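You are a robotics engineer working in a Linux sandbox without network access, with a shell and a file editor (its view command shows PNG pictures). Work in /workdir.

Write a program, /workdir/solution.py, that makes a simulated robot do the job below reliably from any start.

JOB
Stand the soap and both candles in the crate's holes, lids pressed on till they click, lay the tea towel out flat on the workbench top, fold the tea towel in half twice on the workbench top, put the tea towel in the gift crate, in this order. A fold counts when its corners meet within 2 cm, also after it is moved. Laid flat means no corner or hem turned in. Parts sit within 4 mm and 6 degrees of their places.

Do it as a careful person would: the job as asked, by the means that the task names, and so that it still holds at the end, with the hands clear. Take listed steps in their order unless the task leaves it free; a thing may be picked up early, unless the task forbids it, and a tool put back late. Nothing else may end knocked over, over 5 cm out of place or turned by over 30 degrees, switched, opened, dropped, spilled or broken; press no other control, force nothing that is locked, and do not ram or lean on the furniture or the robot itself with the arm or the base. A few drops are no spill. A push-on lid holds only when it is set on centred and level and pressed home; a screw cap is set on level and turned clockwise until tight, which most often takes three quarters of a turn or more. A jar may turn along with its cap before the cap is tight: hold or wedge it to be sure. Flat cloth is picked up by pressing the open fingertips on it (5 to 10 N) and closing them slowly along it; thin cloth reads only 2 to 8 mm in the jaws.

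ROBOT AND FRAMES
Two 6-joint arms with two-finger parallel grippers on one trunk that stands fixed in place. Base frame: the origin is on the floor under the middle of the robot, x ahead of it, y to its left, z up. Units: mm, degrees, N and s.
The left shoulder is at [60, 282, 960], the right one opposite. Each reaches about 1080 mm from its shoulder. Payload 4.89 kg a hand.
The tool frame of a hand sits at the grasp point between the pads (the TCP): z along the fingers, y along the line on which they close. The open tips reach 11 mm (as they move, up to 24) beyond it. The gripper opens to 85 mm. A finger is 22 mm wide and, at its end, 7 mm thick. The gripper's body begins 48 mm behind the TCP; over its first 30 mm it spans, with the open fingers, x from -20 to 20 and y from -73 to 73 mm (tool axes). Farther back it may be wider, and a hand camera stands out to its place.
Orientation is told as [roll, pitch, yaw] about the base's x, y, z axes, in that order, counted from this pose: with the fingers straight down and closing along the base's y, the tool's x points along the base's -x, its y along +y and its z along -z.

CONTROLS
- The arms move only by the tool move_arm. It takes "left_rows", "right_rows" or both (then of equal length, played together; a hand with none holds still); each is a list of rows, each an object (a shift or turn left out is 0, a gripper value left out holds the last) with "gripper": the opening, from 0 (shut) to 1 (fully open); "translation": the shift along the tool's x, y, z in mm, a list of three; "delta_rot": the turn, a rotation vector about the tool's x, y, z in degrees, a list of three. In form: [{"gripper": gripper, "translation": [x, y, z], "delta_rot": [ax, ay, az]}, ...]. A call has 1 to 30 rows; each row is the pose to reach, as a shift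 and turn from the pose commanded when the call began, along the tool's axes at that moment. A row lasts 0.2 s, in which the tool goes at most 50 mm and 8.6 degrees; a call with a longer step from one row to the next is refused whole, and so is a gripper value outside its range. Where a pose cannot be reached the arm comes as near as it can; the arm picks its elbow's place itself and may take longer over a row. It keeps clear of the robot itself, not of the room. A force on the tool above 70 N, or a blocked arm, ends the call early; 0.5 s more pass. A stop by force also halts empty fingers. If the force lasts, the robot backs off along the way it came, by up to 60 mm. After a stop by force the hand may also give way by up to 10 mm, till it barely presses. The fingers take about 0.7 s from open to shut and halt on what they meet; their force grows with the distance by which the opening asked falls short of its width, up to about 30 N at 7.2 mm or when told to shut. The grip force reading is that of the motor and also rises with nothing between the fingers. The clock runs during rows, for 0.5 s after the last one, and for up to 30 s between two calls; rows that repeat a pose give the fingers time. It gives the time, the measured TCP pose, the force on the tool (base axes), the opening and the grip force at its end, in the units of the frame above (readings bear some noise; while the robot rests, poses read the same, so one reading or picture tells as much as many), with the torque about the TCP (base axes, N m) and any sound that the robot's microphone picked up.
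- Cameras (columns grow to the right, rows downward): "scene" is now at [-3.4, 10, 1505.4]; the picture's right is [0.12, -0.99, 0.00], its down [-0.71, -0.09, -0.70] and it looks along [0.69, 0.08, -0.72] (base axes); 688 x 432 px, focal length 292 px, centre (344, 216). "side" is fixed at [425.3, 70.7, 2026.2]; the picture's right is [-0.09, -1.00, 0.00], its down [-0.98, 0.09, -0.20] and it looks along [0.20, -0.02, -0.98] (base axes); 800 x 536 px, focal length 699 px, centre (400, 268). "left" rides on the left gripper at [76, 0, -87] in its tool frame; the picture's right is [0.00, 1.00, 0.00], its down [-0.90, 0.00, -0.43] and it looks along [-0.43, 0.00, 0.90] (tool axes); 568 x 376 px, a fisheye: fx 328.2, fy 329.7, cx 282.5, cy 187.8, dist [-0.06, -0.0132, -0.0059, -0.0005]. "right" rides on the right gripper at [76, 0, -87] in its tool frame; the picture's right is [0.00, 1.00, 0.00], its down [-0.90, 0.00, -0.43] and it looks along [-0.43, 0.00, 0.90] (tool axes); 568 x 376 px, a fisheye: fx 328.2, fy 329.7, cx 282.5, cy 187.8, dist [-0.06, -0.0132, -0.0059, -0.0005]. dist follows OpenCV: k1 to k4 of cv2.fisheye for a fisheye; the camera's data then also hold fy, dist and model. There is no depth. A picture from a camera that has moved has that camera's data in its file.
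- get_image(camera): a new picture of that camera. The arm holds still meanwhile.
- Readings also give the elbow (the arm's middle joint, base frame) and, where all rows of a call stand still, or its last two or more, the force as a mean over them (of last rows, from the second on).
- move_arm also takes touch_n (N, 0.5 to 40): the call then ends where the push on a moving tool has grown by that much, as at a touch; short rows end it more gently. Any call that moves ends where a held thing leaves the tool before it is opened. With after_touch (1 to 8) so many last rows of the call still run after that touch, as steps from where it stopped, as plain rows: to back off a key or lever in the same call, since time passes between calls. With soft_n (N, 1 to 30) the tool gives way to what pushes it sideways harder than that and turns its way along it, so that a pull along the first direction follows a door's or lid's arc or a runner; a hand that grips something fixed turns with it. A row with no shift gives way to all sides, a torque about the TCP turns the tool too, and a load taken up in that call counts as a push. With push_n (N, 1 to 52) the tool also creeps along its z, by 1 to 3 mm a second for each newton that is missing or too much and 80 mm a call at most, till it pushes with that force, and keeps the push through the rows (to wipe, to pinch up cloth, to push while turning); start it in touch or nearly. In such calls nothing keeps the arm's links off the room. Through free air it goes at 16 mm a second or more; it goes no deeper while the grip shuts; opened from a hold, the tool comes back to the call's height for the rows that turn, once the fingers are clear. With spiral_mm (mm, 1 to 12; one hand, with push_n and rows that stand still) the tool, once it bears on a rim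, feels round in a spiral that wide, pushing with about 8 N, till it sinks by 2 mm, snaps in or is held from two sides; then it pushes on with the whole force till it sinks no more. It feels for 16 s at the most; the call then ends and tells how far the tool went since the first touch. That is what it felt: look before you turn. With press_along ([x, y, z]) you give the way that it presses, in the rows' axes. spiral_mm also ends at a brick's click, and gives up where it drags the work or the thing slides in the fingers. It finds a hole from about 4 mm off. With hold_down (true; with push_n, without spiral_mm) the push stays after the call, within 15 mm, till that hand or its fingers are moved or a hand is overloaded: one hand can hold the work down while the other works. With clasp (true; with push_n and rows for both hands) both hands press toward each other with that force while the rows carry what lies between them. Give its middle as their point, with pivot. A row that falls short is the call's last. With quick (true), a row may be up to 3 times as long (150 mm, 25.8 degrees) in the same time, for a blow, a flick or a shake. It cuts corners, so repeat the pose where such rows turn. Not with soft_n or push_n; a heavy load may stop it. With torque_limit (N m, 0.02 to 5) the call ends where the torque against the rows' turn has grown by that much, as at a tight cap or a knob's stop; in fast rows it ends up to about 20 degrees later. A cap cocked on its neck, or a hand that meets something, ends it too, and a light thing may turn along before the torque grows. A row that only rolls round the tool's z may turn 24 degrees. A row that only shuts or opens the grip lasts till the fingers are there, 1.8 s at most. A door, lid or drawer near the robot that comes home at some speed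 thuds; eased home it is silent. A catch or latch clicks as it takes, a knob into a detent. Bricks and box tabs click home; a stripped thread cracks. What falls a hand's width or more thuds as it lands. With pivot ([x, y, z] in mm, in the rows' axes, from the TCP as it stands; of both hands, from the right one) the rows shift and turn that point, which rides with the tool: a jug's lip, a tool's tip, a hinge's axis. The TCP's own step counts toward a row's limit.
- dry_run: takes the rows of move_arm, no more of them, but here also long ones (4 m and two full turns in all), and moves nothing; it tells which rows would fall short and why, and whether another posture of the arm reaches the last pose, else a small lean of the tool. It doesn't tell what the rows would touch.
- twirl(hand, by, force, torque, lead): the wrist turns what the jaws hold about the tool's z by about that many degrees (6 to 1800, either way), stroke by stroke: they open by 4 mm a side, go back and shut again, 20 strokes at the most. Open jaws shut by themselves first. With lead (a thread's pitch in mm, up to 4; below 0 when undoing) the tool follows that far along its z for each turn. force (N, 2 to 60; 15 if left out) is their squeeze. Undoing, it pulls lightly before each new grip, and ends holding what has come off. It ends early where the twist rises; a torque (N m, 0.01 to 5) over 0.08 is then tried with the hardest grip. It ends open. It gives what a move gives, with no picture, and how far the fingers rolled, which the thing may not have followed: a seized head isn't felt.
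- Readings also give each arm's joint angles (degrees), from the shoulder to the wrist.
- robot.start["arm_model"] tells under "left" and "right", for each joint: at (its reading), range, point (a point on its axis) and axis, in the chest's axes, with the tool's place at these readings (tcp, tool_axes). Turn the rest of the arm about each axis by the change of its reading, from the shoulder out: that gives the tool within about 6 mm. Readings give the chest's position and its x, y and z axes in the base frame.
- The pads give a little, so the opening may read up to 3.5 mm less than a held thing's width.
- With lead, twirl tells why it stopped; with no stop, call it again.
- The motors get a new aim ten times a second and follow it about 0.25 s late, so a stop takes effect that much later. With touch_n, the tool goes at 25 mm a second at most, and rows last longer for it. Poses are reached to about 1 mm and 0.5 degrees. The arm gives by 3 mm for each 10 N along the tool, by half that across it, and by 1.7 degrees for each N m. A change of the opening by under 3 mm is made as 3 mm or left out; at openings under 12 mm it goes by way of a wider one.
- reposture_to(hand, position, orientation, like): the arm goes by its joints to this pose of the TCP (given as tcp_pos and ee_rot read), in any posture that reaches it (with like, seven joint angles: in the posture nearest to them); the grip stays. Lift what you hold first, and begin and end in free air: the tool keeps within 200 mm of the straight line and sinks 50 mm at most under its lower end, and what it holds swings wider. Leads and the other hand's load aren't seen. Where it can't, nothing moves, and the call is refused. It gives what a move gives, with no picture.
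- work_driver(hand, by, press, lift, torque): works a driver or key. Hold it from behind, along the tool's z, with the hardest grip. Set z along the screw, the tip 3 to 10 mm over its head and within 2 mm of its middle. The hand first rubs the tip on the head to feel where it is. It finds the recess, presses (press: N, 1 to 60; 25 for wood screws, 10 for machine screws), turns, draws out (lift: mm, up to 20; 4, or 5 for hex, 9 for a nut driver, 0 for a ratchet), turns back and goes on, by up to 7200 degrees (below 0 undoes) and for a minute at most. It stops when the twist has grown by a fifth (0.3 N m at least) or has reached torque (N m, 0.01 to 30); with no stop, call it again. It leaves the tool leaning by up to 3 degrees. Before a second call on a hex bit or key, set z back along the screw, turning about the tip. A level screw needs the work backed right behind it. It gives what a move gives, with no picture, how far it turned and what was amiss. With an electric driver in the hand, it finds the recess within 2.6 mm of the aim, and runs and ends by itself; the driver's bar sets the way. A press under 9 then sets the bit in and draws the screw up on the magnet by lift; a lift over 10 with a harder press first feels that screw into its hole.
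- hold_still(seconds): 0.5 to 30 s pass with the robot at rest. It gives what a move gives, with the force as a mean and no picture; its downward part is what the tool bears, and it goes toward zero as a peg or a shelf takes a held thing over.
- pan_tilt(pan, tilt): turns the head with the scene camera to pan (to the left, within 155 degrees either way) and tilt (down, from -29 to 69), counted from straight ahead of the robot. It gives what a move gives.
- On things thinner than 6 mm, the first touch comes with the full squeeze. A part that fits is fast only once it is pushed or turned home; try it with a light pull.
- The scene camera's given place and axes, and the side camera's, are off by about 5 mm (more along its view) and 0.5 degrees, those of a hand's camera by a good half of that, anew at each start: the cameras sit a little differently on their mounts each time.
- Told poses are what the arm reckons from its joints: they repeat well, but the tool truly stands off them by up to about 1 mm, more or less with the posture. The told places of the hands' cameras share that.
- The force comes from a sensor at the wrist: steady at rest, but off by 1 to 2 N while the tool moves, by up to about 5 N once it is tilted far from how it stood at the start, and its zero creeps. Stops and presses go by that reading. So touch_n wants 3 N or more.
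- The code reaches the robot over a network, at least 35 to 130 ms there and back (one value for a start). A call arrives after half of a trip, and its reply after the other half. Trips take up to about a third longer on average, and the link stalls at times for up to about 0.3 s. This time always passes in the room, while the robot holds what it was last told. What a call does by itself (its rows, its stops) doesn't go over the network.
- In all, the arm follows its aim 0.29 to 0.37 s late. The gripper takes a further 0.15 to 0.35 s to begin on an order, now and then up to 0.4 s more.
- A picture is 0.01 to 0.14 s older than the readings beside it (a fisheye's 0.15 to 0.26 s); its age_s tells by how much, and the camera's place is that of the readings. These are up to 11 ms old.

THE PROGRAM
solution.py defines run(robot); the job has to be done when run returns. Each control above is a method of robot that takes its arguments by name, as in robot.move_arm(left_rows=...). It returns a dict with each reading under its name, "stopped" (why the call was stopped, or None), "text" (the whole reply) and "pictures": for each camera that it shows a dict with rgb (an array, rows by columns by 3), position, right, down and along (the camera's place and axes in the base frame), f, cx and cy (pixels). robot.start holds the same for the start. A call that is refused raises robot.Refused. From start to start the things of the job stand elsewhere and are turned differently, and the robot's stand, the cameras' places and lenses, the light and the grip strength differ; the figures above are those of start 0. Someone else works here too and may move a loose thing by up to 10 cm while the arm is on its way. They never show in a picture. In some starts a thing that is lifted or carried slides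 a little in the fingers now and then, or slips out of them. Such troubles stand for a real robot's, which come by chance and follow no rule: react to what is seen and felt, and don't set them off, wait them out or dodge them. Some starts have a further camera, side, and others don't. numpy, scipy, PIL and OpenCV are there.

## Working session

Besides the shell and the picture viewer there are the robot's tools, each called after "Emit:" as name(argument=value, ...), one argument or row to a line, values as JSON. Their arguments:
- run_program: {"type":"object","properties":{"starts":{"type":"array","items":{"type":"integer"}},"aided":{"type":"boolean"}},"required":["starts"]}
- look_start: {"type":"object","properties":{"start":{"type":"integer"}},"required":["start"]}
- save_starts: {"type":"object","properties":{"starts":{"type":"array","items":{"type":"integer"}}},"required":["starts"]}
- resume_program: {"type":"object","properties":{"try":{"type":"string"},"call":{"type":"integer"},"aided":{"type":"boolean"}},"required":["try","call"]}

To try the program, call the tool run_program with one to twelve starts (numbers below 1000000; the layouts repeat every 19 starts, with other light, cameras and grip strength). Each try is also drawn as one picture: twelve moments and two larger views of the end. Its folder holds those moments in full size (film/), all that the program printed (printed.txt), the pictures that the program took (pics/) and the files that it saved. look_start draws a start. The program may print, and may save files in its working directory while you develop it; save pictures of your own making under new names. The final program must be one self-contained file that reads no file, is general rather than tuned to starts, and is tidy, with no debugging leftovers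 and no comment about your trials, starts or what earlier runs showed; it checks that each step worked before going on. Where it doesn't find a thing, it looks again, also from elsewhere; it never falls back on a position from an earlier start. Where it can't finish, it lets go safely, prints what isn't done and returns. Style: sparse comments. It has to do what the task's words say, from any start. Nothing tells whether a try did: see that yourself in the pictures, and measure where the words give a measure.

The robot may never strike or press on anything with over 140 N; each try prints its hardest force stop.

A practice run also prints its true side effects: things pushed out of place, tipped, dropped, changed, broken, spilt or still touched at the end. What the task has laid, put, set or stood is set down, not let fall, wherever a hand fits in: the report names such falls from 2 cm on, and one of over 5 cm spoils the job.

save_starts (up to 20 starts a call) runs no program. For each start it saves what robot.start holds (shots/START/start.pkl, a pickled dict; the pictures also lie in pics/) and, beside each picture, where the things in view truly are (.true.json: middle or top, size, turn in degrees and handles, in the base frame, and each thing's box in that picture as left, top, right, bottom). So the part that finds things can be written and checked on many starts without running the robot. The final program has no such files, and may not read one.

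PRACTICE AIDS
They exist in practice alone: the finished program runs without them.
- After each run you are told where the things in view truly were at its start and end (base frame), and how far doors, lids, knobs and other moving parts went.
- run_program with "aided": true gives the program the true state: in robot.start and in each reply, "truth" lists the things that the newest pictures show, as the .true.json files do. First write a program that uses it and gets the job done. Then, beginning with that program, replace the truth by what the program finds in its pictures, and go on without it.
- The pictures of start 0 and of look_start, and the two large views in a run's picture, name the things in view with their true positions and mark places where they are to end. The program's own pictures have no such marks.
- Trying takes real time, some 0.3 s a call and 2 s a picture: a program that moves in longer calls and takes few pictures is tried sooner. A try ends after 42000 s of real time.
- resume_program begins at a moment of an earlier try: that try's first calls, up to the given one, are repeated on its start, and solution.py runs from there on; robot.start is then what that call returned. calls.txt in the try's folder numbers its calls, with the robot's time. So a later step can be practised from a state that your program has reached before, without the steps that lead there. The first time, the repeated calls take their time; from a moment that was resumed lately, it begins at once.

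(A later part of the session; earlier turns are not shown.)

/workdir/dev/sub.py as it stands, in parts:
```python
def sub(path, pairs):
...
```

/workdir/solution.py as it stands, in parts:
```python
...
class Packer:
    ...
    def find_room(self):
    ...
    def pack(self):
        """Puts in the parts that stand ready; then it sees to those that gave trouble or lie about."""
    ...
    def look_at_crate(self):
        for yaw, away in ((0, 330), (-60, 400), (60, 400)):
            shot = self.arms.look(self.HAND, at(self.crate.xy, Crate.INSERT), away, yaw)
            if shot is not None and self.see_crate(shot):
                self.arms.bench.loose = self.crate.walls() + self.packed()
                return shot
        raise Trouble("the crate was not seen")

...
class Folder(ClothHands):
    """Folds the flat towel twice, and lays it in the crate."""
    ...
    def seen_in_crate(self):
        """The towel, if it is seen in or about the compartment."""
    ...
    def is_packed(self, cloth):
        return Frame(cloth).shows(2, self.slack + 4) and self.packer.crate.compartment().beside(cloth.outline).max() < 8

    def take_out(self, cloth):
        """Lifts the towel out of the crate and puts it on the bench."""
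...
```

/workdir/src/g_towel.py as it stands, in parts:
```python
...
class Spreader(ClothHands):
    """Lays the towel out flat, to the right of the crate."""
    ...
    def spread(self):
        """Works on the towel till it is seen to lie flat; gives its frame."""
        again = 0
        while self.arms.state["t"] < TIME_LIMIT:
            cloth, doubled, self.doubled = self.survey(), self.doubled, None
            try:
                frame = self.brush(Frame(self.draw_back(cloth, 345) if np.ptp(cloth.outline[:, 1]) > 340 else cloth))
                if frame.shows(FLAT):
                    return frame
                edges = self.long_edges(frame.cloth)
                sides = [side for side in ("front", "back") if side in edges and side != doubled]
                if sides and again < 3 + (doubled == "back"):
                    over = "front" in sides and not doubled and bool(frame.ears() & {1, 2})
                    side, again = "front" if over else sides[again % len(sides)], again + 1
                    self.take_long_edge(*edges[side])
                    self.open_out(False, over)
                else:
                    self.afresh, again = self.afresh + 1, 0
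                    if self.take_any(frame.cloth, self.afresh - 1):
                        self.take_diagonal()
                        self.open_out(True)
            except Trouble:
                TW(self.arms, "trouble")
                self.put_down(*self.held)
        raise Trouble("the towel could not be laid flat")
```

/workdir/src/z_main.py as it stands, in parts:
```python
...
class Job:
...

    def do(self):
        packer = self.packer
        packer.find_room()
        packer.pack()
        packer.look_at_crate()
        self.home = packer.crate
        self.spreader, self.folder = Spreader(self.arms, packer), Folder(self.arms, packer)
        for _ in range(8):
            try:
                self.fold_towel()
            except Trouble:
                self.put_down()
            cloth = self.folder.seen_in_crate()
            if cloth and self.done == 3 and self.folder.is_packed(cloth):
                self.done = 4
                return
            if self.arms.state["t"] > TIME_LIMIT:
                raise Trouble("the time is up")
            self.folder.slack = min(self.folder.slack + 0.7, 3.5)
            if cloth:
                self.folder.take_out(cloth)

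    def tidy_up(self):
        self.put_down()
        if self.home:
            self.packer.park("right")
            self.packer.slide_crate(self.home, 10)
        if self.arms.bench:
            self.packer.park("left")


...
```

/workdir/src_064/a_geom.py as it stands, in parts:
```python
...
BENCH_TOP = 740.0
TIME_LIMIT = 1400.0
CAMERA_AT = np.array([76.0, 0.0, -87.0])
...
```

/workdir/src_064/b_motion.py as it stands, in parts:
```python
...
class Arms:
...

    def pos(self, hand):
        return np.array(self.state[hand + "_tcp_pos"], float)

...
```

```bash
cd /workdir/dev; export PYTHONPATH=.:$PYTHONPATH; cat > ed.py <<'EOF'
from sub import sub
sub('../src/z_main.py',[
(('    def do(self):','    def tidy_up'),'''    def check_crate(self):
        """Notes a towel that lies in the crate as it should, and takes out one that does not."""
        folder = self.folder
        cloth = folder.seen_in_crate()
        if cloth and self.done == 3 and folder.is_packed(cloth):
            self.done = 4
        elif cloth and self.arms.has_time():
            folder.take_out(cloth)

    def do(self):
        packer = self.packer
        packer.find_room()
        packer.pack()
        packer.look_at_crate()
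        self.home = packer.crate
        self.spreader, self.folder = Spreader(self.arms, packer), Folder(self.arms, packer)
        while self.done < len(self.STEPS) and self.arms.has_time():
            for step in (self.fold_towel, self.put_down, self.check_crate, self.put_down):
                with contextlib.suppress(Trouble):
                    step()
            self.folder.slack = min(self.folder.slack + 0.7, 3.5)

''')])
sub('../src/g_towel.py',[('while self.arms.state["t"] < TIME_LIMIT:','while self.arms.has_time():')])
sub('../src/b_motion.py',[('    def pos(self, hand):','    def has_time(self):\n        return self.state["t"] < TIME_LIMIT\n\n    def pos(self, hand):')])
sub('../src/a_geom.py',[('TIME_LIMIT = 1400.0','TIME_LIMIT = 1800.0')])
EOF
python3 ed.py; cd ..; bash dev/full.sh; python3 -m pyflakes solution.py 2>/dev/null | head; cat src/c_camera.py
```

```text
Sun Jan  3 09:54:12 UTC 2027
# ---------------------------------------------------------------- pictures

class Shot:
    """A picture with its camera, and what of the robot stands in its way."""

    def __init__(self, data, poses=None, gaps=None, hand=None, mount=None):
        self.rgb = np.ascontiguousarray(data["rgb"][..., :3])
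        self.origin = np.array(data["position"], float)
        self.axes = np.column_stack([unit(data[k]) for k in ("right", "down", "along")])
        self.focal = np.array([data["f"], data.get("fy", data["f"])], float)
        self.centre = np.array([data["cx"], data["cy"]], float)
        self.lens = np.array(data["dist"], float) if data.get("model") == "fisheye" else None
        self.poses, self.gaps, self.hand = poses or {}, gaps or {}, hand
        self.told = self.origin, self.axes
        self._clear = self._layers = None
        if mount is not None:
            self.remount(mount)

    def remount(self, mount):
        """Corrects the camera's place by a shift (mm) and a turn (degrees) in its own axes."""
        origin, axes = self.told
        self.origin = origin + axes @ mount[:3]
        self.axes = axes @ Rotation.from_rotvec(mount[3:], degrees=True).as_matrix()

    def bent(self, angle):
        a2 = angle ** 2
        return 1 + a2 * (self.lens[0] + a2 * (self.lens[1] + a2 * (self.lens[2] + a2 * self.lens[3])))

    def pixels(self, points):
        d = (np.asarray(points, float) - self.origin) @ self.axes
        if self.lens is None:
            scale = 1 / np.maximum(d[..., 2], 1e-3)
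        else:
            off = np.hypot(d[..., 0], d[..., 1]) + 1e-9
            angle = np.arctan2(off, d[..., 2])
            held = np.minimum(angle, 1.25)
            scale = (held * self.bent(held) + angle - held) / off
        return self.centre + self.focal * d[..., :2] * scale[..., None]

    def rays(self, pixels):
        q = (np.asarray(pixels, float) - self.centre) / self.focal
        if self.lens is None:
            d = np.concatenate([q, np.ones_like(q[..., :1])], -1)
        else:
            off = np.linalg.norm(q, axis=-1, keepdims=True) + 1e-9
            angle = off
            for _ in range(8):
                angle = np.minimum(off / self.bent(angle), 1.3)
            d = np.concatenate([q / off * np.sin(angle), np.cos(angle)], -1)
        return d / np.linalg.norm(d, axis=-1, keepdims=True) @ self.axes.T

    def on_level(self, pixels, z):
        d = self.rays(pixels)
        return self.origin + d * ((z - self.origin[2]) / np.minimum(d[..., 2:], -1e-6))

    def layers(self):
        """Brightness, and how far each pixel leans from the wood's colour to that of each kind of part."""
        if self._layers is None:
            r, g, b = np.moveaxis(np.log(cv2.GaussianBlur(self.rgb.astype(np.float32), (0, 0), 0.7) + 8), -1, 0)
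            wood = self.clear() & (g > np.median(g)) & (g - b > np.percentile(g - b, 50))
            red, yellow = (v - np.median(v[wood]) for v in (r - g, g - b))
            off_wood = red - yellow * np.where(yellow > 0, 0.85, 0.55)
            lit = g > np.median(g[wood]) - 2.0
            self._layers = {"light": (r + g) / 2,
                            "candle": np.clip(-off_wood / 0.17, 0, 1) * (lit & (yellow < 0.3)),
                            "soap": np.clip(-yellow / 0.5, 0, 1) * lit,
                            "lid": np.clip(off_wood / 0.12, 0, 1) * (lit & ~grown(yellow < -0.33, 3))}
        return self._layers

    def hide(self, points):
        outline = cv2.convexHull(np.clip(self.pixels(points), -4000, 4000).astype(np.int32))
        self._clear = self.clear() & (cv2.fillConvexPoly(np.zeros(self.rgb.shape[:2], np.uint8), outline, 1) == 0)

    def clear(self):
        """Mask of the pixels that the robot does not hide."""
        if self._clear is not None:
            return self._clear
        h, w = self.rgb.shape[:2]
        hidden = np.zeros((h, w), np.uint8)
        for hand, (p, r) in self.poses.items():
            if hand == self.hand:
                continue
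            balls = np.column_stack(arm_posture(hand, p, r)[:2])
            reach = self.gaps[hand] / 2 + 5
            tips = [[*(p + s * reach * r[:, 1] + t * r[:, 2]), 14] for s in (-1, 1) for t in (-35, -20, -5, 10)]
            for *c, radius in np.vstack([balls, tips]):
                away = c - self.origin
                if away @ self.axes[:, 2] < 0.2 * np.linalg.norm(away):
                    continue
                u = unit(np.cross(away, [0.6, 0.0, 0.8]))
                t = np.linspace(0, 2 * np.pi, 16)[:, None]
                ring = c + 1.12 * radius * (np.cos(t) * u + np.sin(t) * np.cross(unit(away), u))
                cv2.fillConvexPoly(hidden, np.clip(self.pixels(ring), -4000, 4000).astype(np.int32), 1)
        if self.hand:
            p, r = self.poses[self.hand]
            gap = self.gaps[self.hand]
            grid = np.dstack(np.meshgrid(np.arange(w), np.arange(h)))
            d, o = self.rays(grid) @ r, (self.origin - p) @ r
            for x in (13.0, 0.0, -13.0):
                t = (x - o[0]) / np.minimum(d[..., 0], -1e-6)
                y, back = abs(o[1] + t * d[..., 1]), tip_reach(gap) + 4 - (o[2] + t * d[..., 2])
                outer = gap / 2 + 12 + np.clip(back - 28, 0, 22) * 0.9
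                hidden[(back > 0) & (y < outer) & ((y > gap / 2 - 3.5) | (back > 62))] = 1
            hidden[d @ r.T @ self.axes[:, 2] < 0.52] = 1
        self._clear = hidden == 0
        return self._clear


class TopView:
    """A picture redrawn from straight above on the level z; rows run along x, columns along y."""

    def __init__(self, shot, low, high, z, step=1.0):
        self.shot, self.low, self.z, self.step = shot, np.array(low, float), z, step
        self.x, self.y = np.meshgrid(np.arange(low[0], high[0], step), np.arange(low[1], high[1], step),
                                     indexing="ij")
        uv = shot.pixels(np.dstack([self.x, self.y, np.full_like(self.x, z)])).astype(np.float32)
        self.rgb = cv2.remap(shot.rgb, uv, None, cv2.INTER_CUBIC).astype(np.float32)
        self.seen = cv2.remap(shot.clear().astype(np.uint8) * 255, uv, None, cv2.INTER_LINEAR) > 250

    def place(self, cells):
        return self.low + self.step * np.asarray(cells, float)

    def sample(self, layer, xy):
        cells = (np.asarray(xy, float) - self.low) / self.step
        return ndimage.map_coordinates(np.asarray(layer, np.float32), np.moveaxis(cells, -1, 0), order=1)

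    def logs(self, blur):
        return np.log(cv2.GaussianBlur(self.rgb, (0, 0), blur / self.step).clip(0) + 6)


def disc(radius):
    return cv2.getStructuringElement(cv2.MORPH_ELLIPSE, (2 * radius + 1, 2 * radius + 1))


def opened(mask, radius):
    return cv2.morphologyEx(mask.astype(np.uint8), cv2.MORPH_OPEN, disc(radius)) > 0


def closed(mask, radius):
    return cv2.morphologyEx(mask.astype(np.uint8), cv2.MORPH_CLOSE, disc(radius)) > 0


def grown(mask, radius):
    return cv2.dilate(mask.astype(np.uint8), disc(radius)) > 0


def local_mean(values, where, sigma):
    """Mean of the values at the nearest places that count."""
    size = values.shape[::-1]
    small = [cv2.resize(a.astype(np.float32), None, fx=0.25, fy=0.25, interpolation=cv2.INTER_AREA)
             for a in (values * where, where)]
    total, weight = (cv2.GaussianBlur(a, (0, 0), sigma / 4) + 0.01 * cv2.GaussianBlur(a, (0, 0), sigma)
                     + 1e-5 * a.mean() for a in small)
    return cv2.resize(total / np.maximum(weight, 1e-12), size)


def fit_line(points):
    middle = points.mean(0)
    return middle, np.linalg.svd(points - middle, full_matrices=False)[2][0]


def crossing(p, d, q, e):
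    return p + d * (normal(e) @ (q - p)) / (normal(e) @ d)
```

Emit:
run_program(
  starts=[58,59,62,63,67,69,71,72,73,74,75,76],
  aided=true,
)

```text
start 58: the program ran to its end; ended at 745 s after 331 calls; force stops 0; side effects: none; picture: runs/065_start58/film.png
truly, at the start (base frame, mm): green potted candle middle [827.0, 402.0, 770.0], turned -171.0 degrees; green potted candle middle [645.0, 372.0, 770.0], turned -171.0 degrees; purple soap bar middle [732.0, 413.0, 770.0], turned -163.0 degrees; wooden candle lid middle [789.0, 494.0, 756.0], turned -171.0 degrees; wooden candle lid middle [651.0, 471.0, 756.0], turned -171.0 degrees; tea towel middle [760.0, -271.0, 762.0], its own corners [[745.0, -306.0, 741.0], [870.0, -232.0, 741.0], [740.0, -204.0, 763.0], [595.0, -306.0, 741.0]], 19% lying open; workbench top top [748.0, 210.0, 740.0], turned -90.0 degrees; gift crate top [728.0, 433.0, 746.0], turned -171.0 degrees; gift crate middle [734.0, 399.0, 756.0], turned -171.0 degrees; ribbon rack leaflet middle [951.0, -10.0, 991.0], turned -90.0 degrees; candle pyramid leaflet middle [951.0, 430.0, 991.0], turned -90.0 degrees
truly, at the end (base frame, mm): green potted candle middle [845.0, 301.0, 770.0], turned -171.0 degrees; green potted candle middle [653.0, 272.0, 770.0], turned -171.0 degrees; purple soap bar middle [750.0, 287.0, 770.0], turned -171.0 degrees; wooden candle lid middle [846.0, 301.0, 798.0], turned -171.0 degrees; wooden candle lid middle [653.0, 272.0, 797.0], turned -172.0 degrees; tea towel middle [727.0, 442.0, 751.0], its own corners [[824.0, 534.0, 762.0], [821.0, 531.0, 768.0], [826.0, 527.0, 747.0], [823.0, 534.0, 761.0]], 26% lying open; workbench top top [748.0, 210.0, 740.0], turned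 -90.0 degrees; gift crate top [727.0, 431.0, 746.0], turned -171.0 degrees; paint bottle middle [572.0, -536.0, 739.0], turned -163.0 degrees

start 59: the program ran to its end; ended at 714 s after 316 calls; force stops 0; side effects: none; picture: runs/065_start59/film.png
truly, at the start (base frame, mm): green potted candle middle [537.0, 231.0, 770.0], turned -14.0 degrees; green potted candle middle [715.0, 188.0, 770.0], turned -14.0 degrees; purple soap bar middle [620.0, 183.0, 770.0], turned -6.0 degrees; wooden candle lid middle [535.0, 132.0, 756.0], turned -14.0 degrees; wooden candle lid middle [671.0, 99.0, 756.0], turned -14.0 degrees; tea towel middle [647.0, -420.0, 765.0], its own corners [[623.0, -433.0, 741.0], [760.0, -403.0, 741.0], [636.0, -349.0, 777.0], [479.0, -421.0, 741.0]], 18% lying open; workbench top top [648.0, 10.0, 740.0], turned -90.0 degrees; gift crate top [615.0, 164.0, 746.0], turned -14.0 degrees; gift crate middle [623.0, 198.0, 756.0], turned -14.0 degrees; candle pyramid leaflet middle [851.0, 230.0, 991.0], turned -90.0 degrees; ribbon rack leaflet middle [851.0, -210.0, 991.0], turned -90.0 degrees; yellow baby t-shirt middle [678.0, 500.0, 763.0], its own corners (two of the hem, then the upper outer ends) [[734.0, 451.0, 775.0], [582.0, 450.0, 742.0], [664.0, 596.0, 741.0], [753.0, 468.0, 767.0]], the middle of its top edge [745.0, 455.0, 742.0], 25% lying open
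truly, at the end (base frame, mm): green potted candle middle [556.0, 327.0, 770.0], turned -13.0 degrees; green potted candle middle [745.0, 280.0, 770.0], turned -13.0 degrees; purple soap bar middle [650.0, 304.0, 770.0], turned -14.0 degrees; wooden candle lid middle [556.0, 327.0, 798.0], turned -14.0 degrees; wooden candle lid middle [745.0, 280.0, 797.0], turned -13.0 degrees; tea towel middle [610.0, 152.0, 749.0], its own corners [[484.0, 98.0, 747.0], [485.0, 105.0, 747.0], [486.0, 103.0, 757.0], [483.0, 99.0, 758.0]], 26% lying open; workbench top top [648.0, 10.0, 740.0], turned -90.0 degrees; gift crate top [615.0, 162.0, 746.0], turned -14.0 degrees; gift crate middle [624.0, 196.0, 756.0], turned -14.0 degrees

start 62: the program ran to its end; ended at 1058 s after 463 calls; force stops 0; side effects: none; picture: runs/065_start62/film.png
truly, at the start (base frame, mm): green potted candle middle [796.0, 195.0, 770.0], turned -173.0 degrees; green potted candle middle [613.0, 172.0, 770.0], turned -173.0 degrees; purple soap bar middle [701.0, 211.0, 770.0], turned -165.0 degrees; wooden candle lid middle [762.0, 289.0, 756.0], turned -173.0 degrees; wooden candle lid middle [623.0, 271.0, 756.0], turned -173.0 degrees; tea towel middle [722.0, -316.0, 763.0], its own corners [[709.0, -343.0, 741.0], [834.0, -271.0, 741.0], [691.0, -258.0, 777.0], [585.0, -374.0, 741.0]], 18% lying open; workbench top top [748.0, 110.0, 740.0], turned -90.0 degrees; gift crate top [699.0, 230.0, 746.0], turned -173.0 degrees; candle pyramid leaflet middle [951.0, 330.0, 991.0], turned -90.0 degrees; ribbon rack leaflet middle [951.0, -110.0, 991.0], turned -90.0 degrees; gift crate middle [703.0, 196.0, 756.0], turned -173.0 degrees
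truly, at the end (base frame, mm): green potted candle middle [814.0, 103.0, 770.0], turned -171.0 degrees; green potted candle middle [621.0, 78.0, 770.0], turned -171.0 degrees; purple soap bar middle [718.0, 91.0, 770.0], turned -173.0 degrees; wooden candle lid middle [814.0, 104.0, 798.0], turned -172.0 degrees; wooden candle lid middle [621.0, 79.0, 798.0], turned -172.0 degrees; tea towel middle [698.0, 230.0, 750.0], its own corners [[798.0, 321.0, 748.0], [800.0, 319.0, 747.0], [796.0, 320.0, 755.0], [800.0, 328.0, 752.0]], 26% lying open; workbench top top [748.0, 110.0, 740.0], turned -90.0 degrees; gift crate top [698.0, 235.0, 746.0], turned -173.0 degrees

start 63: the program ran to its end; ended at 744 s after 324 calls; force stops 0; side effects: none; picture: runs/065_start63/film.png
truly, at the start (base frame, mm): green potted candle middle [622.0, 235.0, 770.0], turned 91.0 degrees; green potted candle middle [619.0, 419.0, 770.0], turned 91.0 degrees; purple soap bar middle [647.0, 327.0, 770.0], turned 99.0 degrees; wooden candle lid middle [718.0, 258.0, 756.0], turned 91.0 degrees; wooden candle lid middle [716.0, 398.0, 756.0], turned 91.0 degrees; tea towel middle [619.0, -313.0, 764.0], its own corners [[618.0, -351.0, 741.0], [710.0, -240.0, 741.0], [589.0, -252.0, 757.0], [481.0, -411.0, 741.0]], 19% lying open; workbench top top [648.0, 160.0, 740.0], turned -90.0 degrees; gift crate top [667.0, 327.0, 746.0], turned 91.0 degrees; ribbon rack leaflet middle [851.0, -60.0, 991.0], turned -90.0 degrees; candle pyramid leaflet middle [851.0, 380.0, 991.0], turned -90.0 degrees; yellow baby t-shirt middle [678.0, 650.0, 763.0], its own corners (two of the hem, then the upper outer ends) [[734.0, 601.0, 775.0], [582.0, 600.0, 742.0],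 [664.0, 746.0, 741.0], [753.0, 618.0, 767.0]], the middle of its top edge [745.0, 605.0, 742.0], 25% lying open; gift crate middle [632.0, 327.0, 756.0], turned 91.0 degrees
truly, at the end (base frame, mm): green potted candle middle [525.0, 233.0, 770.0], turned 94.0 degrees; green potted candle middle [524.0, 427.0, 770.0], turned 91.0 degrees; purple soap bar middle [524.0, 330.0, 770.0], turned 90.0 degrees; wooden candle lid middle [525.0, 233.0, 797.0], turned 90.0 degrees; wooden candle lid middle [524.0, 427.0, 797.0], turned 91.0 degrees; tea towel middle [670.0, 329.0, 750.0], its own corners [[595.0, 437.0, 753.0], [579.0, 435.0, 749.0], [591.0, 438.0, 749.0], [596.0, 439.0, 747.0]], 26% lying open; workbench top top [648.0, 160.0, 740.0], turned -90.0 degrees; gift crate top [670.0, 330.0, 746.0], turned 90.0 degrees; gift crate middle [635.0, 330.0, 756.0], turned 90.0 degrees

start 67: the program ran to its end; ended at 1853 s after 780 calls; force stops 0; side effects: none; picture: runs/065_start67/film.png
truly, at the start (base frame, mm): green potted candle middle [617.0, 412.0, 770.0], turned -90.0 degrees; green potted candle middle [617.0, 228.0, 770.0], turned -90.0 degrees; purple soap bar middle [590.0, 320.0, 770.0], turned -82.0 degrees; wooden candle lid middle [520.0, 390.0, 756.0], turned -90.0 degrees; wooden candle lid middle [520.0, 250.0, 756.0], turned -90.0 degrees; tea towel middle [657.0, -373.0, 764.0], its own corners [[639.0, -407.0, 741.0], [755.0, -323.0, 741.0], [637.0, -308.0, 762.0], [513.0, -433.0, 741.0]], 18% lying open; workbench top top [648.0, 110.0, 740.0], turned -90.0 degrees; gift crate top [570.0, 320.0, 746.0], turned -90.0 degrees; ribbon rack leaflet middle [851.0, -110.0, 991.0], turned -90.0 degrees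; candle pyramid leaflet middle [851.0, 330.0, 991.0], turned -90.0 degrees; gift crate middle [605.0, 320.0, 756.0], turned -90.0 degrees; yellow baby t-shirt middle [678.0, 600.0, 763.0], its own corners (two of the hem, then the upper outer ends) [[734.0, 551.0, 775.0], [582.0, 550.0, 742.0], [664.0, 696.0, 741.0], [753.0, 568.0, 767.0]], the middle of its top edge [745.0, 555.0, 742.0], 25% lying open
truly, at the end (base frame, mm): green potted candle middle [716.0, 418.0, 770.0], turned -90.0 degrees; green potted candle middle [716.0, 223.0, 770.0], turned -90.0 degrees; purple soap bar middle [716.0, 321.0, 770.0], turned -90.0 degrees; wooden candle lid middle [716.0, 418.0, 797.0], turned -90.0 degrees; wooden candle lid middle [716.0, 223.0, 797.0], turned -89.0 degrees; tea towel middle [566.0, 317.0, 756.0], its own corners [[487.0, 428.0, 768.0], [491.0, 429.0, 773.0], [633.0, 338.0, 747.0], [496.0, 427.0, 747.0]], 24% lying open; workbench top top [648.0, 110.0, 740.0], turned -90.0 degrees; gift crate top [570.0, 320.0, 746.0], turned -90.0 degrees; gift crate middle [605.0, 320.0, 756.0], turned -90.0 degrees

start 69: the program ran to its end; ended at 1877 s after 784 calls; force stops 0; side effects: none; picture: runs/065_start69/film.png
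truly, at the start (base frame, mm): green potted candle middle [636.0, 80.0, 770.0], turned 101.0 degrees; green potted candle middle [600.0, 261.0, 770.0], turned 101.0 degrees; purple soap bar middle [645.0, 176.0, 770.0], turned 109.0 degrees; wooden candle lid middle [727.0, 121.0, 756.0], turned 101.0 degrees; wooden candle lid middle [700.0, 258.0, 756.0], turned 101.0 degrees; tea towel middle [651.0, -380.0, 763.0], its own corners [[629.0, -407.0, 741.0], [754.0, -332.0, 741.0], [630.0, -317.0, 773.0], [497.0, -425.0, 741.0]], 18% lying open; workbench top top [648.0, 110.0, 740.0], turned -90.0 degrees; gift crate top [664.0, 180.0, 746.0], turned 101.0 degrees; ribbon rack leaflet middle [851.0, -110.0, 991.0], turned -90.0 degrees; candle pyramid leaflet middle [851.0, 330.0, 991.0], turned -90.0 degrees; gift crate middle [630.0, 173.0, 756.0], turned 101.0 degrees
truly, at the end (base frame, mm): green potted candle middle [542.0, 62.0, 770.0], turned 99.0 degrees; green potted candle middle [509.0, 253.0, 770.0], turned 98.0 degrees; purple soap bar middle [526.0, 157.0, 770.0], turned 100.0 degrees; wooden candle lid middle [542.0, 62.0, 797.0], turned 99.0 degrees; wooden candle lid middle [509.0, 253.0, 797.0], turned 100.0 degrees; tea towel middle [505.0, -145.0, 735.0], its own corners [[399.0, -367.0, 667.0], [407.0, 93.0, 696.0], [655.0, 23.0, 743.0], [636.0, -353.0, 759.0]], 69% lying open; workbench top top [648.0, 110.0, 740.0], turned -90.0 degrees; gift crate top [669.0, 181.0, 746.0], turned 100.0 degrees
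Not done: lay the towel out flat
Not done: fold the towel once
Not done: fold the towel again
Not done: put the towel in the crate

start 71: the program ran to its end; ended at 1256 s after 548 calls; force stops 0; side effects: none; picture: runs/065_start71/film.png
truly, at the start (base frame, mm): green potted candle middle [626.0, 171.0, 770.0], turned 86.0 degrees; green potted candle middle [638.0, 354.0, 770.0], turned 86.0 degrees; purple soap bar middle [659.0, 261.0, 770.0], turned 94.0 degrees; wooden candle lid middle [724.0, 186.0, 756.0], turned 86.0 degrees; wooden candle lid middle [734.0, 326.0, 756.0], turned 86.0 degrees; tea towel middle [684.0, -299.0, 765.0], its own corners [[678.0, -331.0, 741.0], [769.0, -223.0, 741.0], [653.0, -237.0, 763.0], [548.0, -383.0, 741.0]], 18% lying open; workbench top top [648.0, 160.0, 740.0], turned -90.0 degrees; gift crate top [679.0, 259.0, 746.0], turned 86.0 degrees; gift crate middle [644.0, 262.0, 756.0], turned 86.0 degrees; candle pyramid leaflet middle [851.0, 380.0, 991.0], turned -90.0 degrees; ribbon rack leaflet middle [851.0, -60.0, 991.0], turned -90.0 degrees
truly, at the end (base frame, mm): green potted candle middle [529.0, 172.0, 770.0], turned 86.0 degrees; green potted candle middle [541.0, 366.0, 770.0], turned 86.0 degrees; purple soap bar middle [534.0, 268.0, 770.0], turned 87.0 degrees; wooden candle lid middle [529.0, 172.0, 797.0], turned 87.0 degrees; wooden candle lid middle [541.0, 366.0, 797.0], turned 85.0 degrees; tea towel middle [674.0, 259.0, 749.0], its own corners [[609.0, 380.0, 748.0], [611.0, 379.0, 747.0], [614.0, 377.0, 755.0], [607.0, 379.0, 749.0]], 26% lying open; workbench top top [648.0, 160.0, 740.0], turned -90.0 degrees; gift crate top [680.0, 259.0,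 746.0], turned 87.0 degrees

start 72: the program ran to its end; ended at 1892 s after 788 calls; force stops 0; side effects: none; picture: runs/065_start72/film.png
truly, at the start (base frame, mm): green potted candle middle [782.0, 248.0, 770.0], turned 171.0 degrees; green potted candle middle [600.0, 277.0, 770.0], turned 171.0 degrees; purple soap bar middle [695.0, 290.0, 770.0], turned 179.0 degrees; wooden candle lid middle [776.0, 348.0, 756.0], turned 171.0 degrees; wooden candle lid middle [637.0, 370.0, 756.0], turned 171.0 degrees; tea towel middle [668.0, -328.0, 765.0], its own corners [[655.0, -356.0, 741.0], [742.0, -240.0, 741.0], [620.0, -288.0, 781.0], [552.0, -434.0, 741.0]], 19% lying open; workbench top top [698.0, 110.0, 740.0], turned -90.0 degrees; gift crate top [699.0, 309.0, 746.0], turned 171.0 degrees; gift crate middle [693.0, 275.0, 756.0], turned 171.0 degrees; candle pyramid leaflet middle [901.0, 330.0, 991.0], turned -90.0 degrees; ribbon rack leaflet middle [901.0, -110.0, 991.0], turned -90.0 degrees; yellow baby t-shirt middle [728.0, 600.0, 763.0], its own corners (two of the hem, then the upper outer ends) [[784.0, 551.0, 775.0], [632.0, 550.0, 742.0], [714.0, 696.0, 741.0], [803.0, 568.0, 767.0]], the middle of its top edge [795.0, 555.0, 742.0], 25% lying open
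truly, at the end (base frame, mm): green potted candle middle [769.0, 142.0, 770.0], turned 169.0 degrees; green potted candle middle [578.0, 177.0, 770.0], turned 169.0 degrees; purple soap bar middle [674.0, 159.0, 770.0], turned 170.0 degrees; wooden candle lid middle [769.0, 142.0, 797.0], turned 170.0 degrees; wooden candle lid middle [578.0, 177.0, 797.0], turned 170.0 degrees; tea towel middle [697.0, 308.0, 752.0], its own corners [[821.0, 353.0, 753.0], [818.0, 367.0, 756.0], [820.0, 360.0, 749.0], [802.0, 343.0, 747.0]], 26% lying open; workbench top top [698.0, 110.0, 740.0], turned -90.0 degrees; gift crate top [700.0, 303.0, 746.0], turned 170.0 degrees

start 73: the program ran to its end; ended at 741 s after 330 calls; force stops 0; side effects: none; picture: runs/065_start73/film.png
truly, at the start (base frame, mm): green potted candle middle [767.0, 412.0, 770.0], turned -90.0 degrees; green potted candle middle [767.0, 228.0, 770.0], turned -90.0 degrees; purple soap bar middle [740.0, 320.0, 770.0], turned -82.0 degrees; wooden candle lid middle [670.0, 390.0, 756.0], turned -90.0 degrees; wooden candle lid middle [670.0, 250.0, 756.0], turned -90.0 degrees; tea towel middle [819.0, -371.0, 763.0], its own corners [[801.0, -395.0, 741.0], [916.0, -301.0, 741.0], [780.0, -312.0, 772.0], [704.0, -458.0, 741.0]], 18% lying open; workbench top top [798.0, 110.0, 740.0], turned -90.0 degrees; gift crate top [720.0, 320.0, 746.0], turned -90.0 degrees; yellow baby t-shirt middle [828.0, 600.0, 763.0], its own corners (two of the hem, then the upper outer ends) [[884.0, 551.0, 775.0], [732.0, 550.0, 742.0], [814.0, 696.0, 741.0], [903.0, 568.0, 767.0]], the middle of its top edge [895.0, 555.0, 742.0], 25% lying open; gift crate middle [755.0, 320.0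, 756.0], turned -90.0 degrees; candle pyramid leaflet middle [1001.0, 330.0, 991.0], turned -90.0 degrees
truly, at the end (base frame, mm): green potted candle middle [865.0, 417.0, 770.0], turned -91.0 degrees; green potted candle middle [865.0, 224.0, 770.0], turned -90.0 degrees; purple soap bar middle [864.0, 321.0, 770.0], turned -90.0 degrees; wooden candle lid middle [865.0, 417.0, 797.0], turned -90.0 degrees; wooden candle lid middle [865.0, 224.0, 797.0], turned -90.0 degrees; tea towel middle [722.0, 319.0, 750.0], its own corners [[641.0, 424.0, 752.0], [636.0, 428.0, 750.0], [640.0, 430.0, 749.0], [649.0, 431.0, 747.0]], 26% lying open; workbench top top [798.0, 110.0, 740.0], turned -90.0 degrees; gift crate top [719.0, 319.0, 746.0], turned -90.0 degrees; gift crate middle [754.0, 319.0, 756.0], turned -90.0 degrees

start 74: the program ran to its end; ended at 762 s after 347 calls; force stops 1, the hardest at 73 N; side effects: none; picture: runs/065_start74/film.png
truly, at the start (base frame, mm): green potted candle middle [629.0, 197.0, 770.0], turned -48.0 degrees; green potted candle middle [753.0, 60.0, 770.0], turned -48.0 degrees; purple soap bar middle [671.0, 111.0, 770.0], turned -40.0 degrees; wooden candle lid middle [572.0, 116.0, 756.0], turned -48.0 degrees; wooden candle lid middle [666.0, 12.0, 756.0], turned -48.0 degrees; tea towel middle [715.0, -431.0, 765.0], its own corners [[697.0, -460.0, 741.0], [823.0, -387.0, 741.0], [679.0, -371.0, 772.0], [578.0, -487.0, 741.0]], 17% lying open; workbench top top [698.0, 60.0, 740.0], turned -90.0 degrees; gift crate top [656.0, 97.0, 746.0], turned -48.0 degrees; ribbon rack leaflet middle [901.0, -160.0, 991.0], turned -90.0 degrees; candle pyramid leaflet middle [901.0, 280.0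, 991.0], turned -90.0 degrees; gift crate middle [682.0, 121.0, 756.0], turned -48.0 degrees
truly, at the end (base frame, mm): green potted candle middle [699.0, 268.0, 770.0], turned -46.0 degrees; green potted candle middle [833.0, 127.0, 770.0], turned -46.0 degrees; purple soap bar middle [766.0, 198.0, 770.0], turned -47.0 degrees; wooden candle lid middle [699.0, 268.0, 797.0], turned -46.0 degrees; wooden candle lid middle [833.0, 127.0, 797.0], turned -46.0 degrees; tea towel middle [657.0, 97.0, 750.0], its own corners [[527.0, 128.0, 750.0], [528.0, 129.0, 754.0], [528.0, 133.0, 747.0], [524.0, 129.0, 748.0]], 26% lying open; workbench top top [698.0, 60.0, 740.0], turned -90.0 degrees; gift crate top [660.0, 98.0, 746.0], turned -47.0 degrees

start 75: the program ran to its end; ended at 702 s after 311 calls; force stops 0; side effects: none; picture: runs/065_start75/film.png
truly, at the start (base frame, mm): green potted candle middle [490.0, 226.0, 770.0], turned 4.0 degrees; green potted candle middle [674.0, 239.0, 770.0], turned 4.0 degrees; purple soap bar middle [584.0, 206.0, 770.0], turned 12.0 degrees; wooden candle lid middle [519.0, 131.0, 756.0], turned 4.0 degrees; wooden candle lid middle [659.0, 141.0, 756.0], turned 4.0 degrees; tea towel middle [714.0, -427.0, 764.0], its own corners [[699.0, -454.0, 741.0], [810.0, -360.0, 741.0], [671.0, -374.0, 777.0], [566.0, -495.0, 741.0]], 19% lying open; workbench top top [648.0, 60.0, 740.0], turned -90.0 degrees; gift crate top [586.0, 186.0, 746.0], turned 4.0 degrees; candle pyramid leaflet middle [851.0, 280.0, 991.0], turned -90.0 degrees; gift crate middle [583.0, 221.0, 756.0], turned 4.0 degrees; ribbon rack leaflet middle [851.0, -160.0, 991.0], turned -90.0 degrees; yellow baby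 t-shirt middle [678.0, 550.0, 763.0], its own corners (two of the hem, then the upper outer ends) [[734.0, 501.0, 775.0], [582.0, 500.0, 742.0], [664.0, 646.0, 741.0], [753.0, 518.0, 767.0]], the middle of its top edge [745.0, 505.0, 742.0], 25% lying open
truly, at the end (base frame, mm): green potted candle middle [480.0, 324.0, 770.0], turned 4.0 degrees; green potted candle middle [674.0, 337.0, 770.0], turned 2.0 degrees; purple soap bar middle [576.0, 331.0, 770.0], turned 3.0 degrees; wooden candle lid middle [481.0, 324.0, 798.0], turned 4.0 degrees; wooden candle lid middle [674.0, 337.0, 797.0], turned 5.0 degrees; tea towel middle [587.0, 181.0, 749.0], its own corners [[480.0, 96.0, 749.0], [477.0, 105.0, 755.0], [480.0, 102.0, 747.0], [478.0, 100.0, 748.0]], 26% lying open; workbench top top [648.0, 60.0, 740.0], turned -90.0 degrees; gift crate top [586.0, 185.0, 746.0], turned 4.0 degrees; gift crate middle [584.0, 220.0, 756.0], turned 4.0 degrees

start 76: the program ran to its end; ended at 2064 s after 805 calls; force stops 0; side effects: none; picture: runs/065_start76/film.png
truly, at the start (base frame, mm): green potted candle middle [751.0, 101.0, 770.0], turned 78.0 degrees; green potted candle middle [788.0, 281.0, 770.0], turned 78.0 degrees; purple soap bar middle [796.0, 186.0, 770.0], turned 86.0 degrees; wooden candle lid middle [850.0, 103.0, 756.0], turned 78.0 degrees; wooden candle lid middle [879.0, 240.0, 756.0], turned 78.0 degrees; tea towel middle [767.0, -413.0, 762.0], its own corners [[737.0, -435.0, 741.0], [875.0, -393.0, 741.0], [761.0, -353.0, 772.0], [607.0, -426.0, 741.0]], 18% lying open; workbench top top [798.0, 60.0, 740.0], turned -90.0 degrees; gift crate top [815.0, 182.0, 746.0], turned 78.0 degrees; candle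 pyramid leaflet middle [1001.0, 280.0, 991.0], turned -90.0 degrees; gift crate middle [781.0, 189.0, 756.0], turned 78.0 degrees
truly, at the end (base frame, mm): green potted candle middle [649.0, 112.0, 770.0], turned 80.0 degrees; green potted candle middle [686.0, 302.0, 770.0], turned 81.0 degrees; purple soap bar middle [667.0, 207.0, 770.0], turned 79.0 degrees; wooden candle lid middle [649.0, 112.0, 797.0], turned 79.0 degrees; wooden candle lid middle [686.0, 302.0, 797.0], turned 80.0 degrees; tea towel middle [783.0, -352.0, 754.0], its own corners [[642.0, -287.0, 755.0], [826.0, -351.0, 766.0], [815.0, -450.0, 762.0], [791.0, -187.0, 741.0]], 26% lying open; workbench top top [798.0, 60.0, 740.0], turned -90.0 degrees; gift crate top [810.0, 180.0, 746.0], turned 79.0 degrees; gift crate middle [776.0, 187.0, 756.0], turned 79.0 degrees
Not done: lay the towel out flat
Not done: fold the towel once
Not done: fold the towel again
Not done: put the towel in the crate
```

```bash
cd /workdir; python3 dev/story.py 065 | cut -c1-420; python3 dev/folds.py 065 | cut -c1-200; grep -h CRASH runs/065*/log.txt
```

```text
58 
    228 c114 H45 n2 t22 S552 X S443 S445 Lc163(12,19,284,307) o301[20,31] Fc191:325/478,2,4 FOLD FOLD FOLD
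59 
    228 c115 H35 n34 t3 S550 X S432 S431 Lc164(6,20,275,278) o231[35.9,41] Fc192:328/478,3,4 FOLD FOLD FOLD
62 
    245 c122 H119 t2 
    308 c145 H22 n80 n94 n66 S527 X S463 S462 Lc200(17,18,275,280) o331[22,27] Fc228:329/477,3,4 FOLD !towel_does_not_lie_as_it !towel_does_not_lie_as_it 
    627 c278 H18 t0 S574 X S449 S449 Lc320(2,19,277,290) o312[33.3,46] Fc348:326/479,3,3 FOLD FOLD FOLD
63 
    267 c131 H28 t5 S553 X S411 S412 Lc173(12,26,283,296) o294[37,51] Fc201:326/472,2,3 FOLD FOLD FOLD
67 
    191 c101 H12 t1 S520 X S364 S364 Lc142(15,70,292,312) o207[-6,25] 
    343 c164 H28 t108 
    413 c187 H147 n5 t2 S530 X S386 S390 Lc235(1,109,135,290) o245[-38,51] Fc246:267/470,128,173 
    598 c258 H36 n41 n112 n27 S486 S491 X S422 S422 Lc315(20,59,276,299) o282[11,36] Fc352:326/478,3,4 FOLD !towel_does_not_lie_as_it !towel_does_not_lie_as_it 
    1049 c457 H29 t46 !towel_slipped_out 
    1146 c495 H70 n2 n3 n4 S534 X S459 S460 Lc550(29,154,238,274) o333[-38,21] 
    1361 c575 H23 n21 t4 S527 X S441 S441 Lc623(19,92,276,288) o305[-38,23] S464 S466 Lc655(8,28,281,289) o340[23,30] Fc674:328/475,3,4 FOLD FOLD FOLD
69 
    243 c116 H40 t2 
    313 c141 H24 t6 S550 X S446 S446 Lc182(16,21,275,289) o315[44,50] Fc201:326/473,5,6 FOLD !stopped_in_row_5_(right_hand Fc221:326/409,56,12 !towel_does_not_lie_as_it Fc244:326/409,56,10 S464 S464 Lc267(4,20,275,278) o338[42.1,51] Fc295:327/478,2,3 FOLD !towel_does_not_lie_as_it !towel_does_not_lie_as_it 
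    902 c401 H28 t2 S578 X S447 S447 Lc445(18,21,275,285) o312[44,51] Fc464:328/474,3,5 FOLD FOLD !towel_does_not_lie_as_it !towel_does_not_lie_as_it 
    1251 c545 H232 t5 !towel_is_not_where_it_wa 
    1331 c580 H28 n61 t0 !towel_is_not_where_it_wa 
    1434 c617 H20 n6 n5 n5 S531 X !towel_slipped_out 
    1635 c689 H42 t2 
    1706 c714 H26 t3 S562 X S443 S443 Lc760(19,35,276,287) o311[45,51] !towel_could_not_be_laid_
71 
    217 c111 H20 t4 S533 X S444 S444 Lc152(19,29,270,285) o334[31,45] Fc180:327/466,5,6 S463 S463 Lc210(13,16,283,288) o356[24.6,39] Fc229:327/476,4,6 FOLD !towel_does_not_lie_as_it !towel_does_not_lie_as_it 
    729 c333 H19 n95 n90 n215 S486 S494 X S444 S444 Lc390(20,23,277,277) o330[45,49] Fc418:326/474,4,5 FOLD FOLD FOLD
72 
    232 c114 H43 n58 t44 S496 S502 X S419 S421 Lc166(18,23,278,297) o280[31,39] Fc194:328/477,3,4 FOLD FOLD !towel_does_not_lie_as_it !towel_does_not_lie_as_it 
    604 c277 H19 n154 n163 n147 
    716 c313 H129 n11 n4 t1 
    830 c351 H13 n101 n95 n71 !no_corner_of_towel_was_c !towel_is_not_where_it_wa 
    989 c418 H108 t3 S486 S491 X S528 X S487 S486 Lc481(31,200,201,284) o364[-38,14.1] 
    1207 c504 H45 t1 S490 S496 X S462 S470 Lc547(10,139,185,295) o340[-38,37.8] 
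    1373 c569 H18 n7 n10 n20 S549 X S416 S416 Lc626(25,129,277,305) o271[9,40.9] Fc673:325/474,5,5 FOLD FOLD FOLD
73 
    205 c105 H15 t1 
    268 c128 H22 n6 t54 S528 X S452 S452 Lc178(10,20,279,283) o322[27,42] Fc206:328/479,3,4 FOLD FOLD FOLD
74 
    281 c139 H34 t1 S531 X S454 S455 Lc182(1,21,272,285) o292[12,18] Fc201:329/477,3,4 FOLD FOLD !move_arm_was_refused:_row_1_ FOLD FOLD
75 
    252 c127 H10 t1 S546 X S448 S448 Lc168(12,22,276,281) o284[28.5,35] Fc196:329/477,3,4 FOLD FOLD FOLD
76 
    273 c132 H31 n38 t115 S448 S447 X S438 S437 Lc182(36,169,220,278) o274[-38,24.8] 
    473 c207 H82 n4 t5 !towel_slipped_out 
    630 c269 H71 t34 S462 S463 X S454 S455 Lc314(35,157,223,278) o297[-38,11] S463 S462 Lc346(4,14,289,298) o303[29,37] Fc374:327/478,3,4 FOLD FOLD !towel_does_not_lie_as_it !towel_does_not_lie_as_it 
    1068 c457 H5 n215 n204 n217 
    1187 c494 H221 t12 
    1259 c518 H15 n186 n156 n174 !no_corner_of_towel_was_c 
    1430 c579 H139 t5 
    1505 c605 H27 n133 n115 n121 
    1623 c643 H187 n6 n4 t5 !no_corner_of_towel_was_c 
    1794 c706 H105 n136 n131 n138 
    1903 c742 H143 t2 
    1974 c768 H60 t5 !no_corner_of_towel_was_c !towel_could_not_be_laid_
58 419 c191 1(180,0)(10,-10)(36,35,(20,-10))
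     c222 s [[0,0],[0,-2],[-326,0]] top 7 [328,239,331,238] 2 2 [3,3,0,1] [3,5]
     c253 s [[10,2],[0,0],[4,0]] top 14 [167,243,167,240] 3 3 [2,4,4,2] [3,7]
     c265 s [[-10,0],[2,2],[-4,0]] top 14 [167,238,162,241] 2 3 [2,2,1,4] [1,6]
     c310 p [[-2,2],[-8,-2],[2,0]] top 32 [161,238,164,236] 1 3 [1,3,1,3] [3,10]
59 420 c192 180(0,180)(-10,10)(36,35,(-10,20))
     c223 s [[3,0],[4,-4],[326,0]] top 12 [333,238,329,240] 1 3 [5,3,0,1] [1,6]
     c254 s [[3,2],[8,-2],[0,2]] top 14 [167,239,163,242] 2 4 [4,2,0,2] [2,8]
     c266 s [[-3,-2],[-7,2],[0,0]] top 14 [163,241,165,242] 1 2 [1,1,4,3] [3,8]
     c303 p [[-6,0],[-4,2],[0,0]] top 20 [163,239,167,233] 2 2 [2,2,2,1] [1,9]
62 519 c228 180(0,180)(-10,10)(24,35,(-10,20))
     c250 s [[8,2],[9,-4],[326,4]] top 23 [335,234,332,241] 2 8 [6,2,11,2] [4,8]
       c250 TROUBLE the towel does not lie as it should
62 791 c348 -179(0,180)(-10,10)(24,35,(-10,20))
     c370 s [[3,0],[3,-4],[326,2]] top 12 [331,237,329,239] 2 2 [4,1,2,0] [1,6]
     c401 s [[4,2],[12,-4],[-6,2]] top 14 [176,240,162,241] 0 2 [4,1,0,1] [6,9]
     c413 s [[-3,-2],[-12,6],[6,-2]] top 13 [163,240,171,240] 2 2 [0,0,4,0] [4,7]
     c450 p [[-2,-2],[-7,6],[7,-4]] top 23 [161,240,169,235] 3 4 [1,1,2,0] [0,11]
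63 446 c201 0(180,0)(10,-10)(24,35,(20,-10))
     c232 s [[-8,4],[-6,-1],[-328,7]] top 15 [334,237,329,239] 0 5 [7,1,0,2] [3,3]
     c263 s [[-16,2],[-8,-1],[0,4]] top 20 [170,237,161,243] 4 3 [4,3,1,1] [4,6]
     c275 s [[14,-3],[8,0],[0,-4]] top 20 [164,238,174,238] 2 4 [0,1,3,4] [4,8]
     c312 p [[16,2],[4,2],[0,-3]] top 29 [163,244,174,233] 2 4 [0,1,3,3] [2,9]
67 833 c352 -1(180,0)(10,-10)(28,35,(20,-10))
     c400 s [[10,4],[10,-7],[327,6]] top 16 [340,237,331,240] 6 7 [10,4,3,1] [7,7]
       c400 TROUBLE the towel does not lie as it should
67 1611 c674 0(180,0)(10,0)(28,35,(20,0))
     c696 s [[-2,-2],[-1,-1],[-327,-4]] top 6 [330,238,329,239] 2 2 [2,2,0,1] [1,4]
     c727 s [[17,-2],[1,-1],[-1,0]] top 18 [165,239,163,243] 0 4 [3,1,0,3] [4,7]
     c739 s [[-15,2],[-1,0],[2,0]] top 17 [164,241,163,240] 1 1 [0,2,1,1] [4,5]
     c776 p [[-4,-1],[-137,89],[-9,1]] top 33 [166,242,150,234] 7 5 [1,5,7,1] [2,4]
69 465 c201 0(180,0)(10,-10)(28,35,(20,-10))
       c211 TROUBLE stopped in row 5 (right hand): the held thing left the tool; the comma
69 675 c295 1(180,0)(10,-10)(28,35,(20,-10))
     c344 s [[17,2],[13,-16],[327,-6]] top 24 [331,239,332,236] 1 4 [6,2,0,5] [9,17]
       c344 TROUBLE the towel does not lie as it should
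69 1062 c464 0(180,0)(10,0)(28,35,(20,0))
     c485 s [[1,2],[0,0],[327,2]] top 10 [330,239,328,239] 3 3 [4,3,1,1] [1,4]
     c516 s [[2,2],[-15,0],[1,-10]] top 22 [168,241,163,243] 3 7 [1,10,0,1] [5,9]
       c516 TROUBLE the towel does not lie as it should
71 508 c229 -1(180,0)(10,-10)(24,35,(20,-10))
     c278 s [[15,8],[18,-24],[324,6]] top 28 [331,243,329,233] 12 10 [9,5,14,7] [2,9]
       c278 TROUBLE the towel does not lie as it should
71 947 c418 0(180,0)(10,-10)(24,35,(20,-10))
     c448 s [[3,0],[5,-4],[325,4]] top 25 [331,239,329,240] 0 5 [7,2,7,2] [1,6]
     c479 s [[3,-2],[11,-4],[-5,-2]] top 15 [173,239,163,239] 0 3 [4,5,0,2] [7,8]
     c491 s [[-3,0],[-11,4],[5,2]] top 14 [163,238,170,239] 5 3 [0,1,3,5] [5,8]
     c528 p [[-2,0],[-7,2],[2,0]] top 20 [160,240,165,236] 2 3 [1,2,3,4] [3,7]
72 428 c194 180(0,180)(-10,10)(24,35,(-10,20))
     c216 s [[8,6],[6,-6],[328,6]] top 18 [336,235,329,240] 2 6 [7,5,7,0] [3,7]
     c247 s [[9,6],[13,-5],[-3,2]] top 26 [176,241,165,239] 5 6 [4,4,1,2] [8,9]
       c247 TROUBLE the towel does not lie as it should
72 1621 c673 -180(0,180)(-10,10)(24,35,(-10,20))
     c695 s [[-3,6],[-19,15],[-310,-11]] top 17 [331,238,331,240] 3 2 [4,2,0,3] [1,2]
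     c726 s [[-14,-1],[-20,16],[11,-12]] top 17 [173,235,166,240] 3 5 [7,2,0,3] [7,7]
     c738 s [[14,0],[19,-17],[-10,12]] top 17 [163,239,170,238] 0 4 [0,1,6,3] [6,6]
     c775 p [[13,5],[20,-15],[-13,17]] top 26 [153,241,172,231] 6 7 [3,2,8,5] [4,8]
73 460 c206 179(0,180)(-10,10)(24,25,(-10,20))
     c246 s [[-6,6],[-6,3],[-324,6]] top 15 [336,239,328,239] 4 5 [8,1,2,1] [1,2]
     c277 s [[-10,6],[-6,3],[2,9]] top 14 [173,240,162,240] 0 3 [5,5,0,2] [8,8]
     c289 s [[8,-6],[6,-3],[-4,-9]] top 13 [161,238,172,242] 0 3 [1,0,2,5] [8,8]
     c326 p [[6,-4],[10,1],[-8,-7]] top 23 [162,239,168,235] 0 4 [0,1,2,2] [7,10]
74 436 c201 180(0,180)(-10,10)(24,35,(-10,20))
     c223 s [[1,-1],[-1,-2],[-324,0]] top 8 [329,239,329,239] 5 2 [3,3,0,1] [1,4]
       c240 TROUBLE move_arm was refused: row 1 steps farther than a row can; nothing move
     c284 s [[10,0],[1,-1],[3,8]] top 18 [167,239,162,243] 4 4 [2,3,2,3] [5,7]
     c296 s [[-10,0],[-1,0],[-2,-6]] top 13 [162,240,165,240] 2 2 [0,2,0,2] [4,5]
     c333 p [[-2,-1],[-5,0],[1,-3]] top 22 [161,242,163,233] 4 3 [0,3,2,2] [4,11]
75 427 c196 180(0,180)(-10,10)(24,35,(-10,20))
     c218 s [[0,0],[-2,2],[-325,-6]] top 12 [329,238,329,240] 4 3 [3,5,2,1] [1,4]
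     c249 s [[14,2],[0,-2],[4,4]] top 16 [172,238,163,241] 0 5 [3,3,2,2] [4,10]
     c261 s [[-14,0],[0,0],[-5,-4]] top 14 [165,240,168,240] 1 2 [1,2,1,2] [5,7]
     c298 p [[-9,-2],[-2,2],[-4,-2]] top 21 [161,238,167,235] 0 4 [1,2,3,5] [3,6]
76 882 c374 -179(0,180)(-10,10)(24,25,(-10,20))
     c396 s [[-9,-1],[-10,-10],[-324,0]] top 17 [336,240,330,241] 3 5 [3,5,3,2] [2,4]
     c427 s [[23,-2],[-8,-10],[14,8]] top 26 [170,243,163,243] 5 8 [5,6,1,3] [7,17]
       c427 TROUBLE the towel does not lie as it should
```

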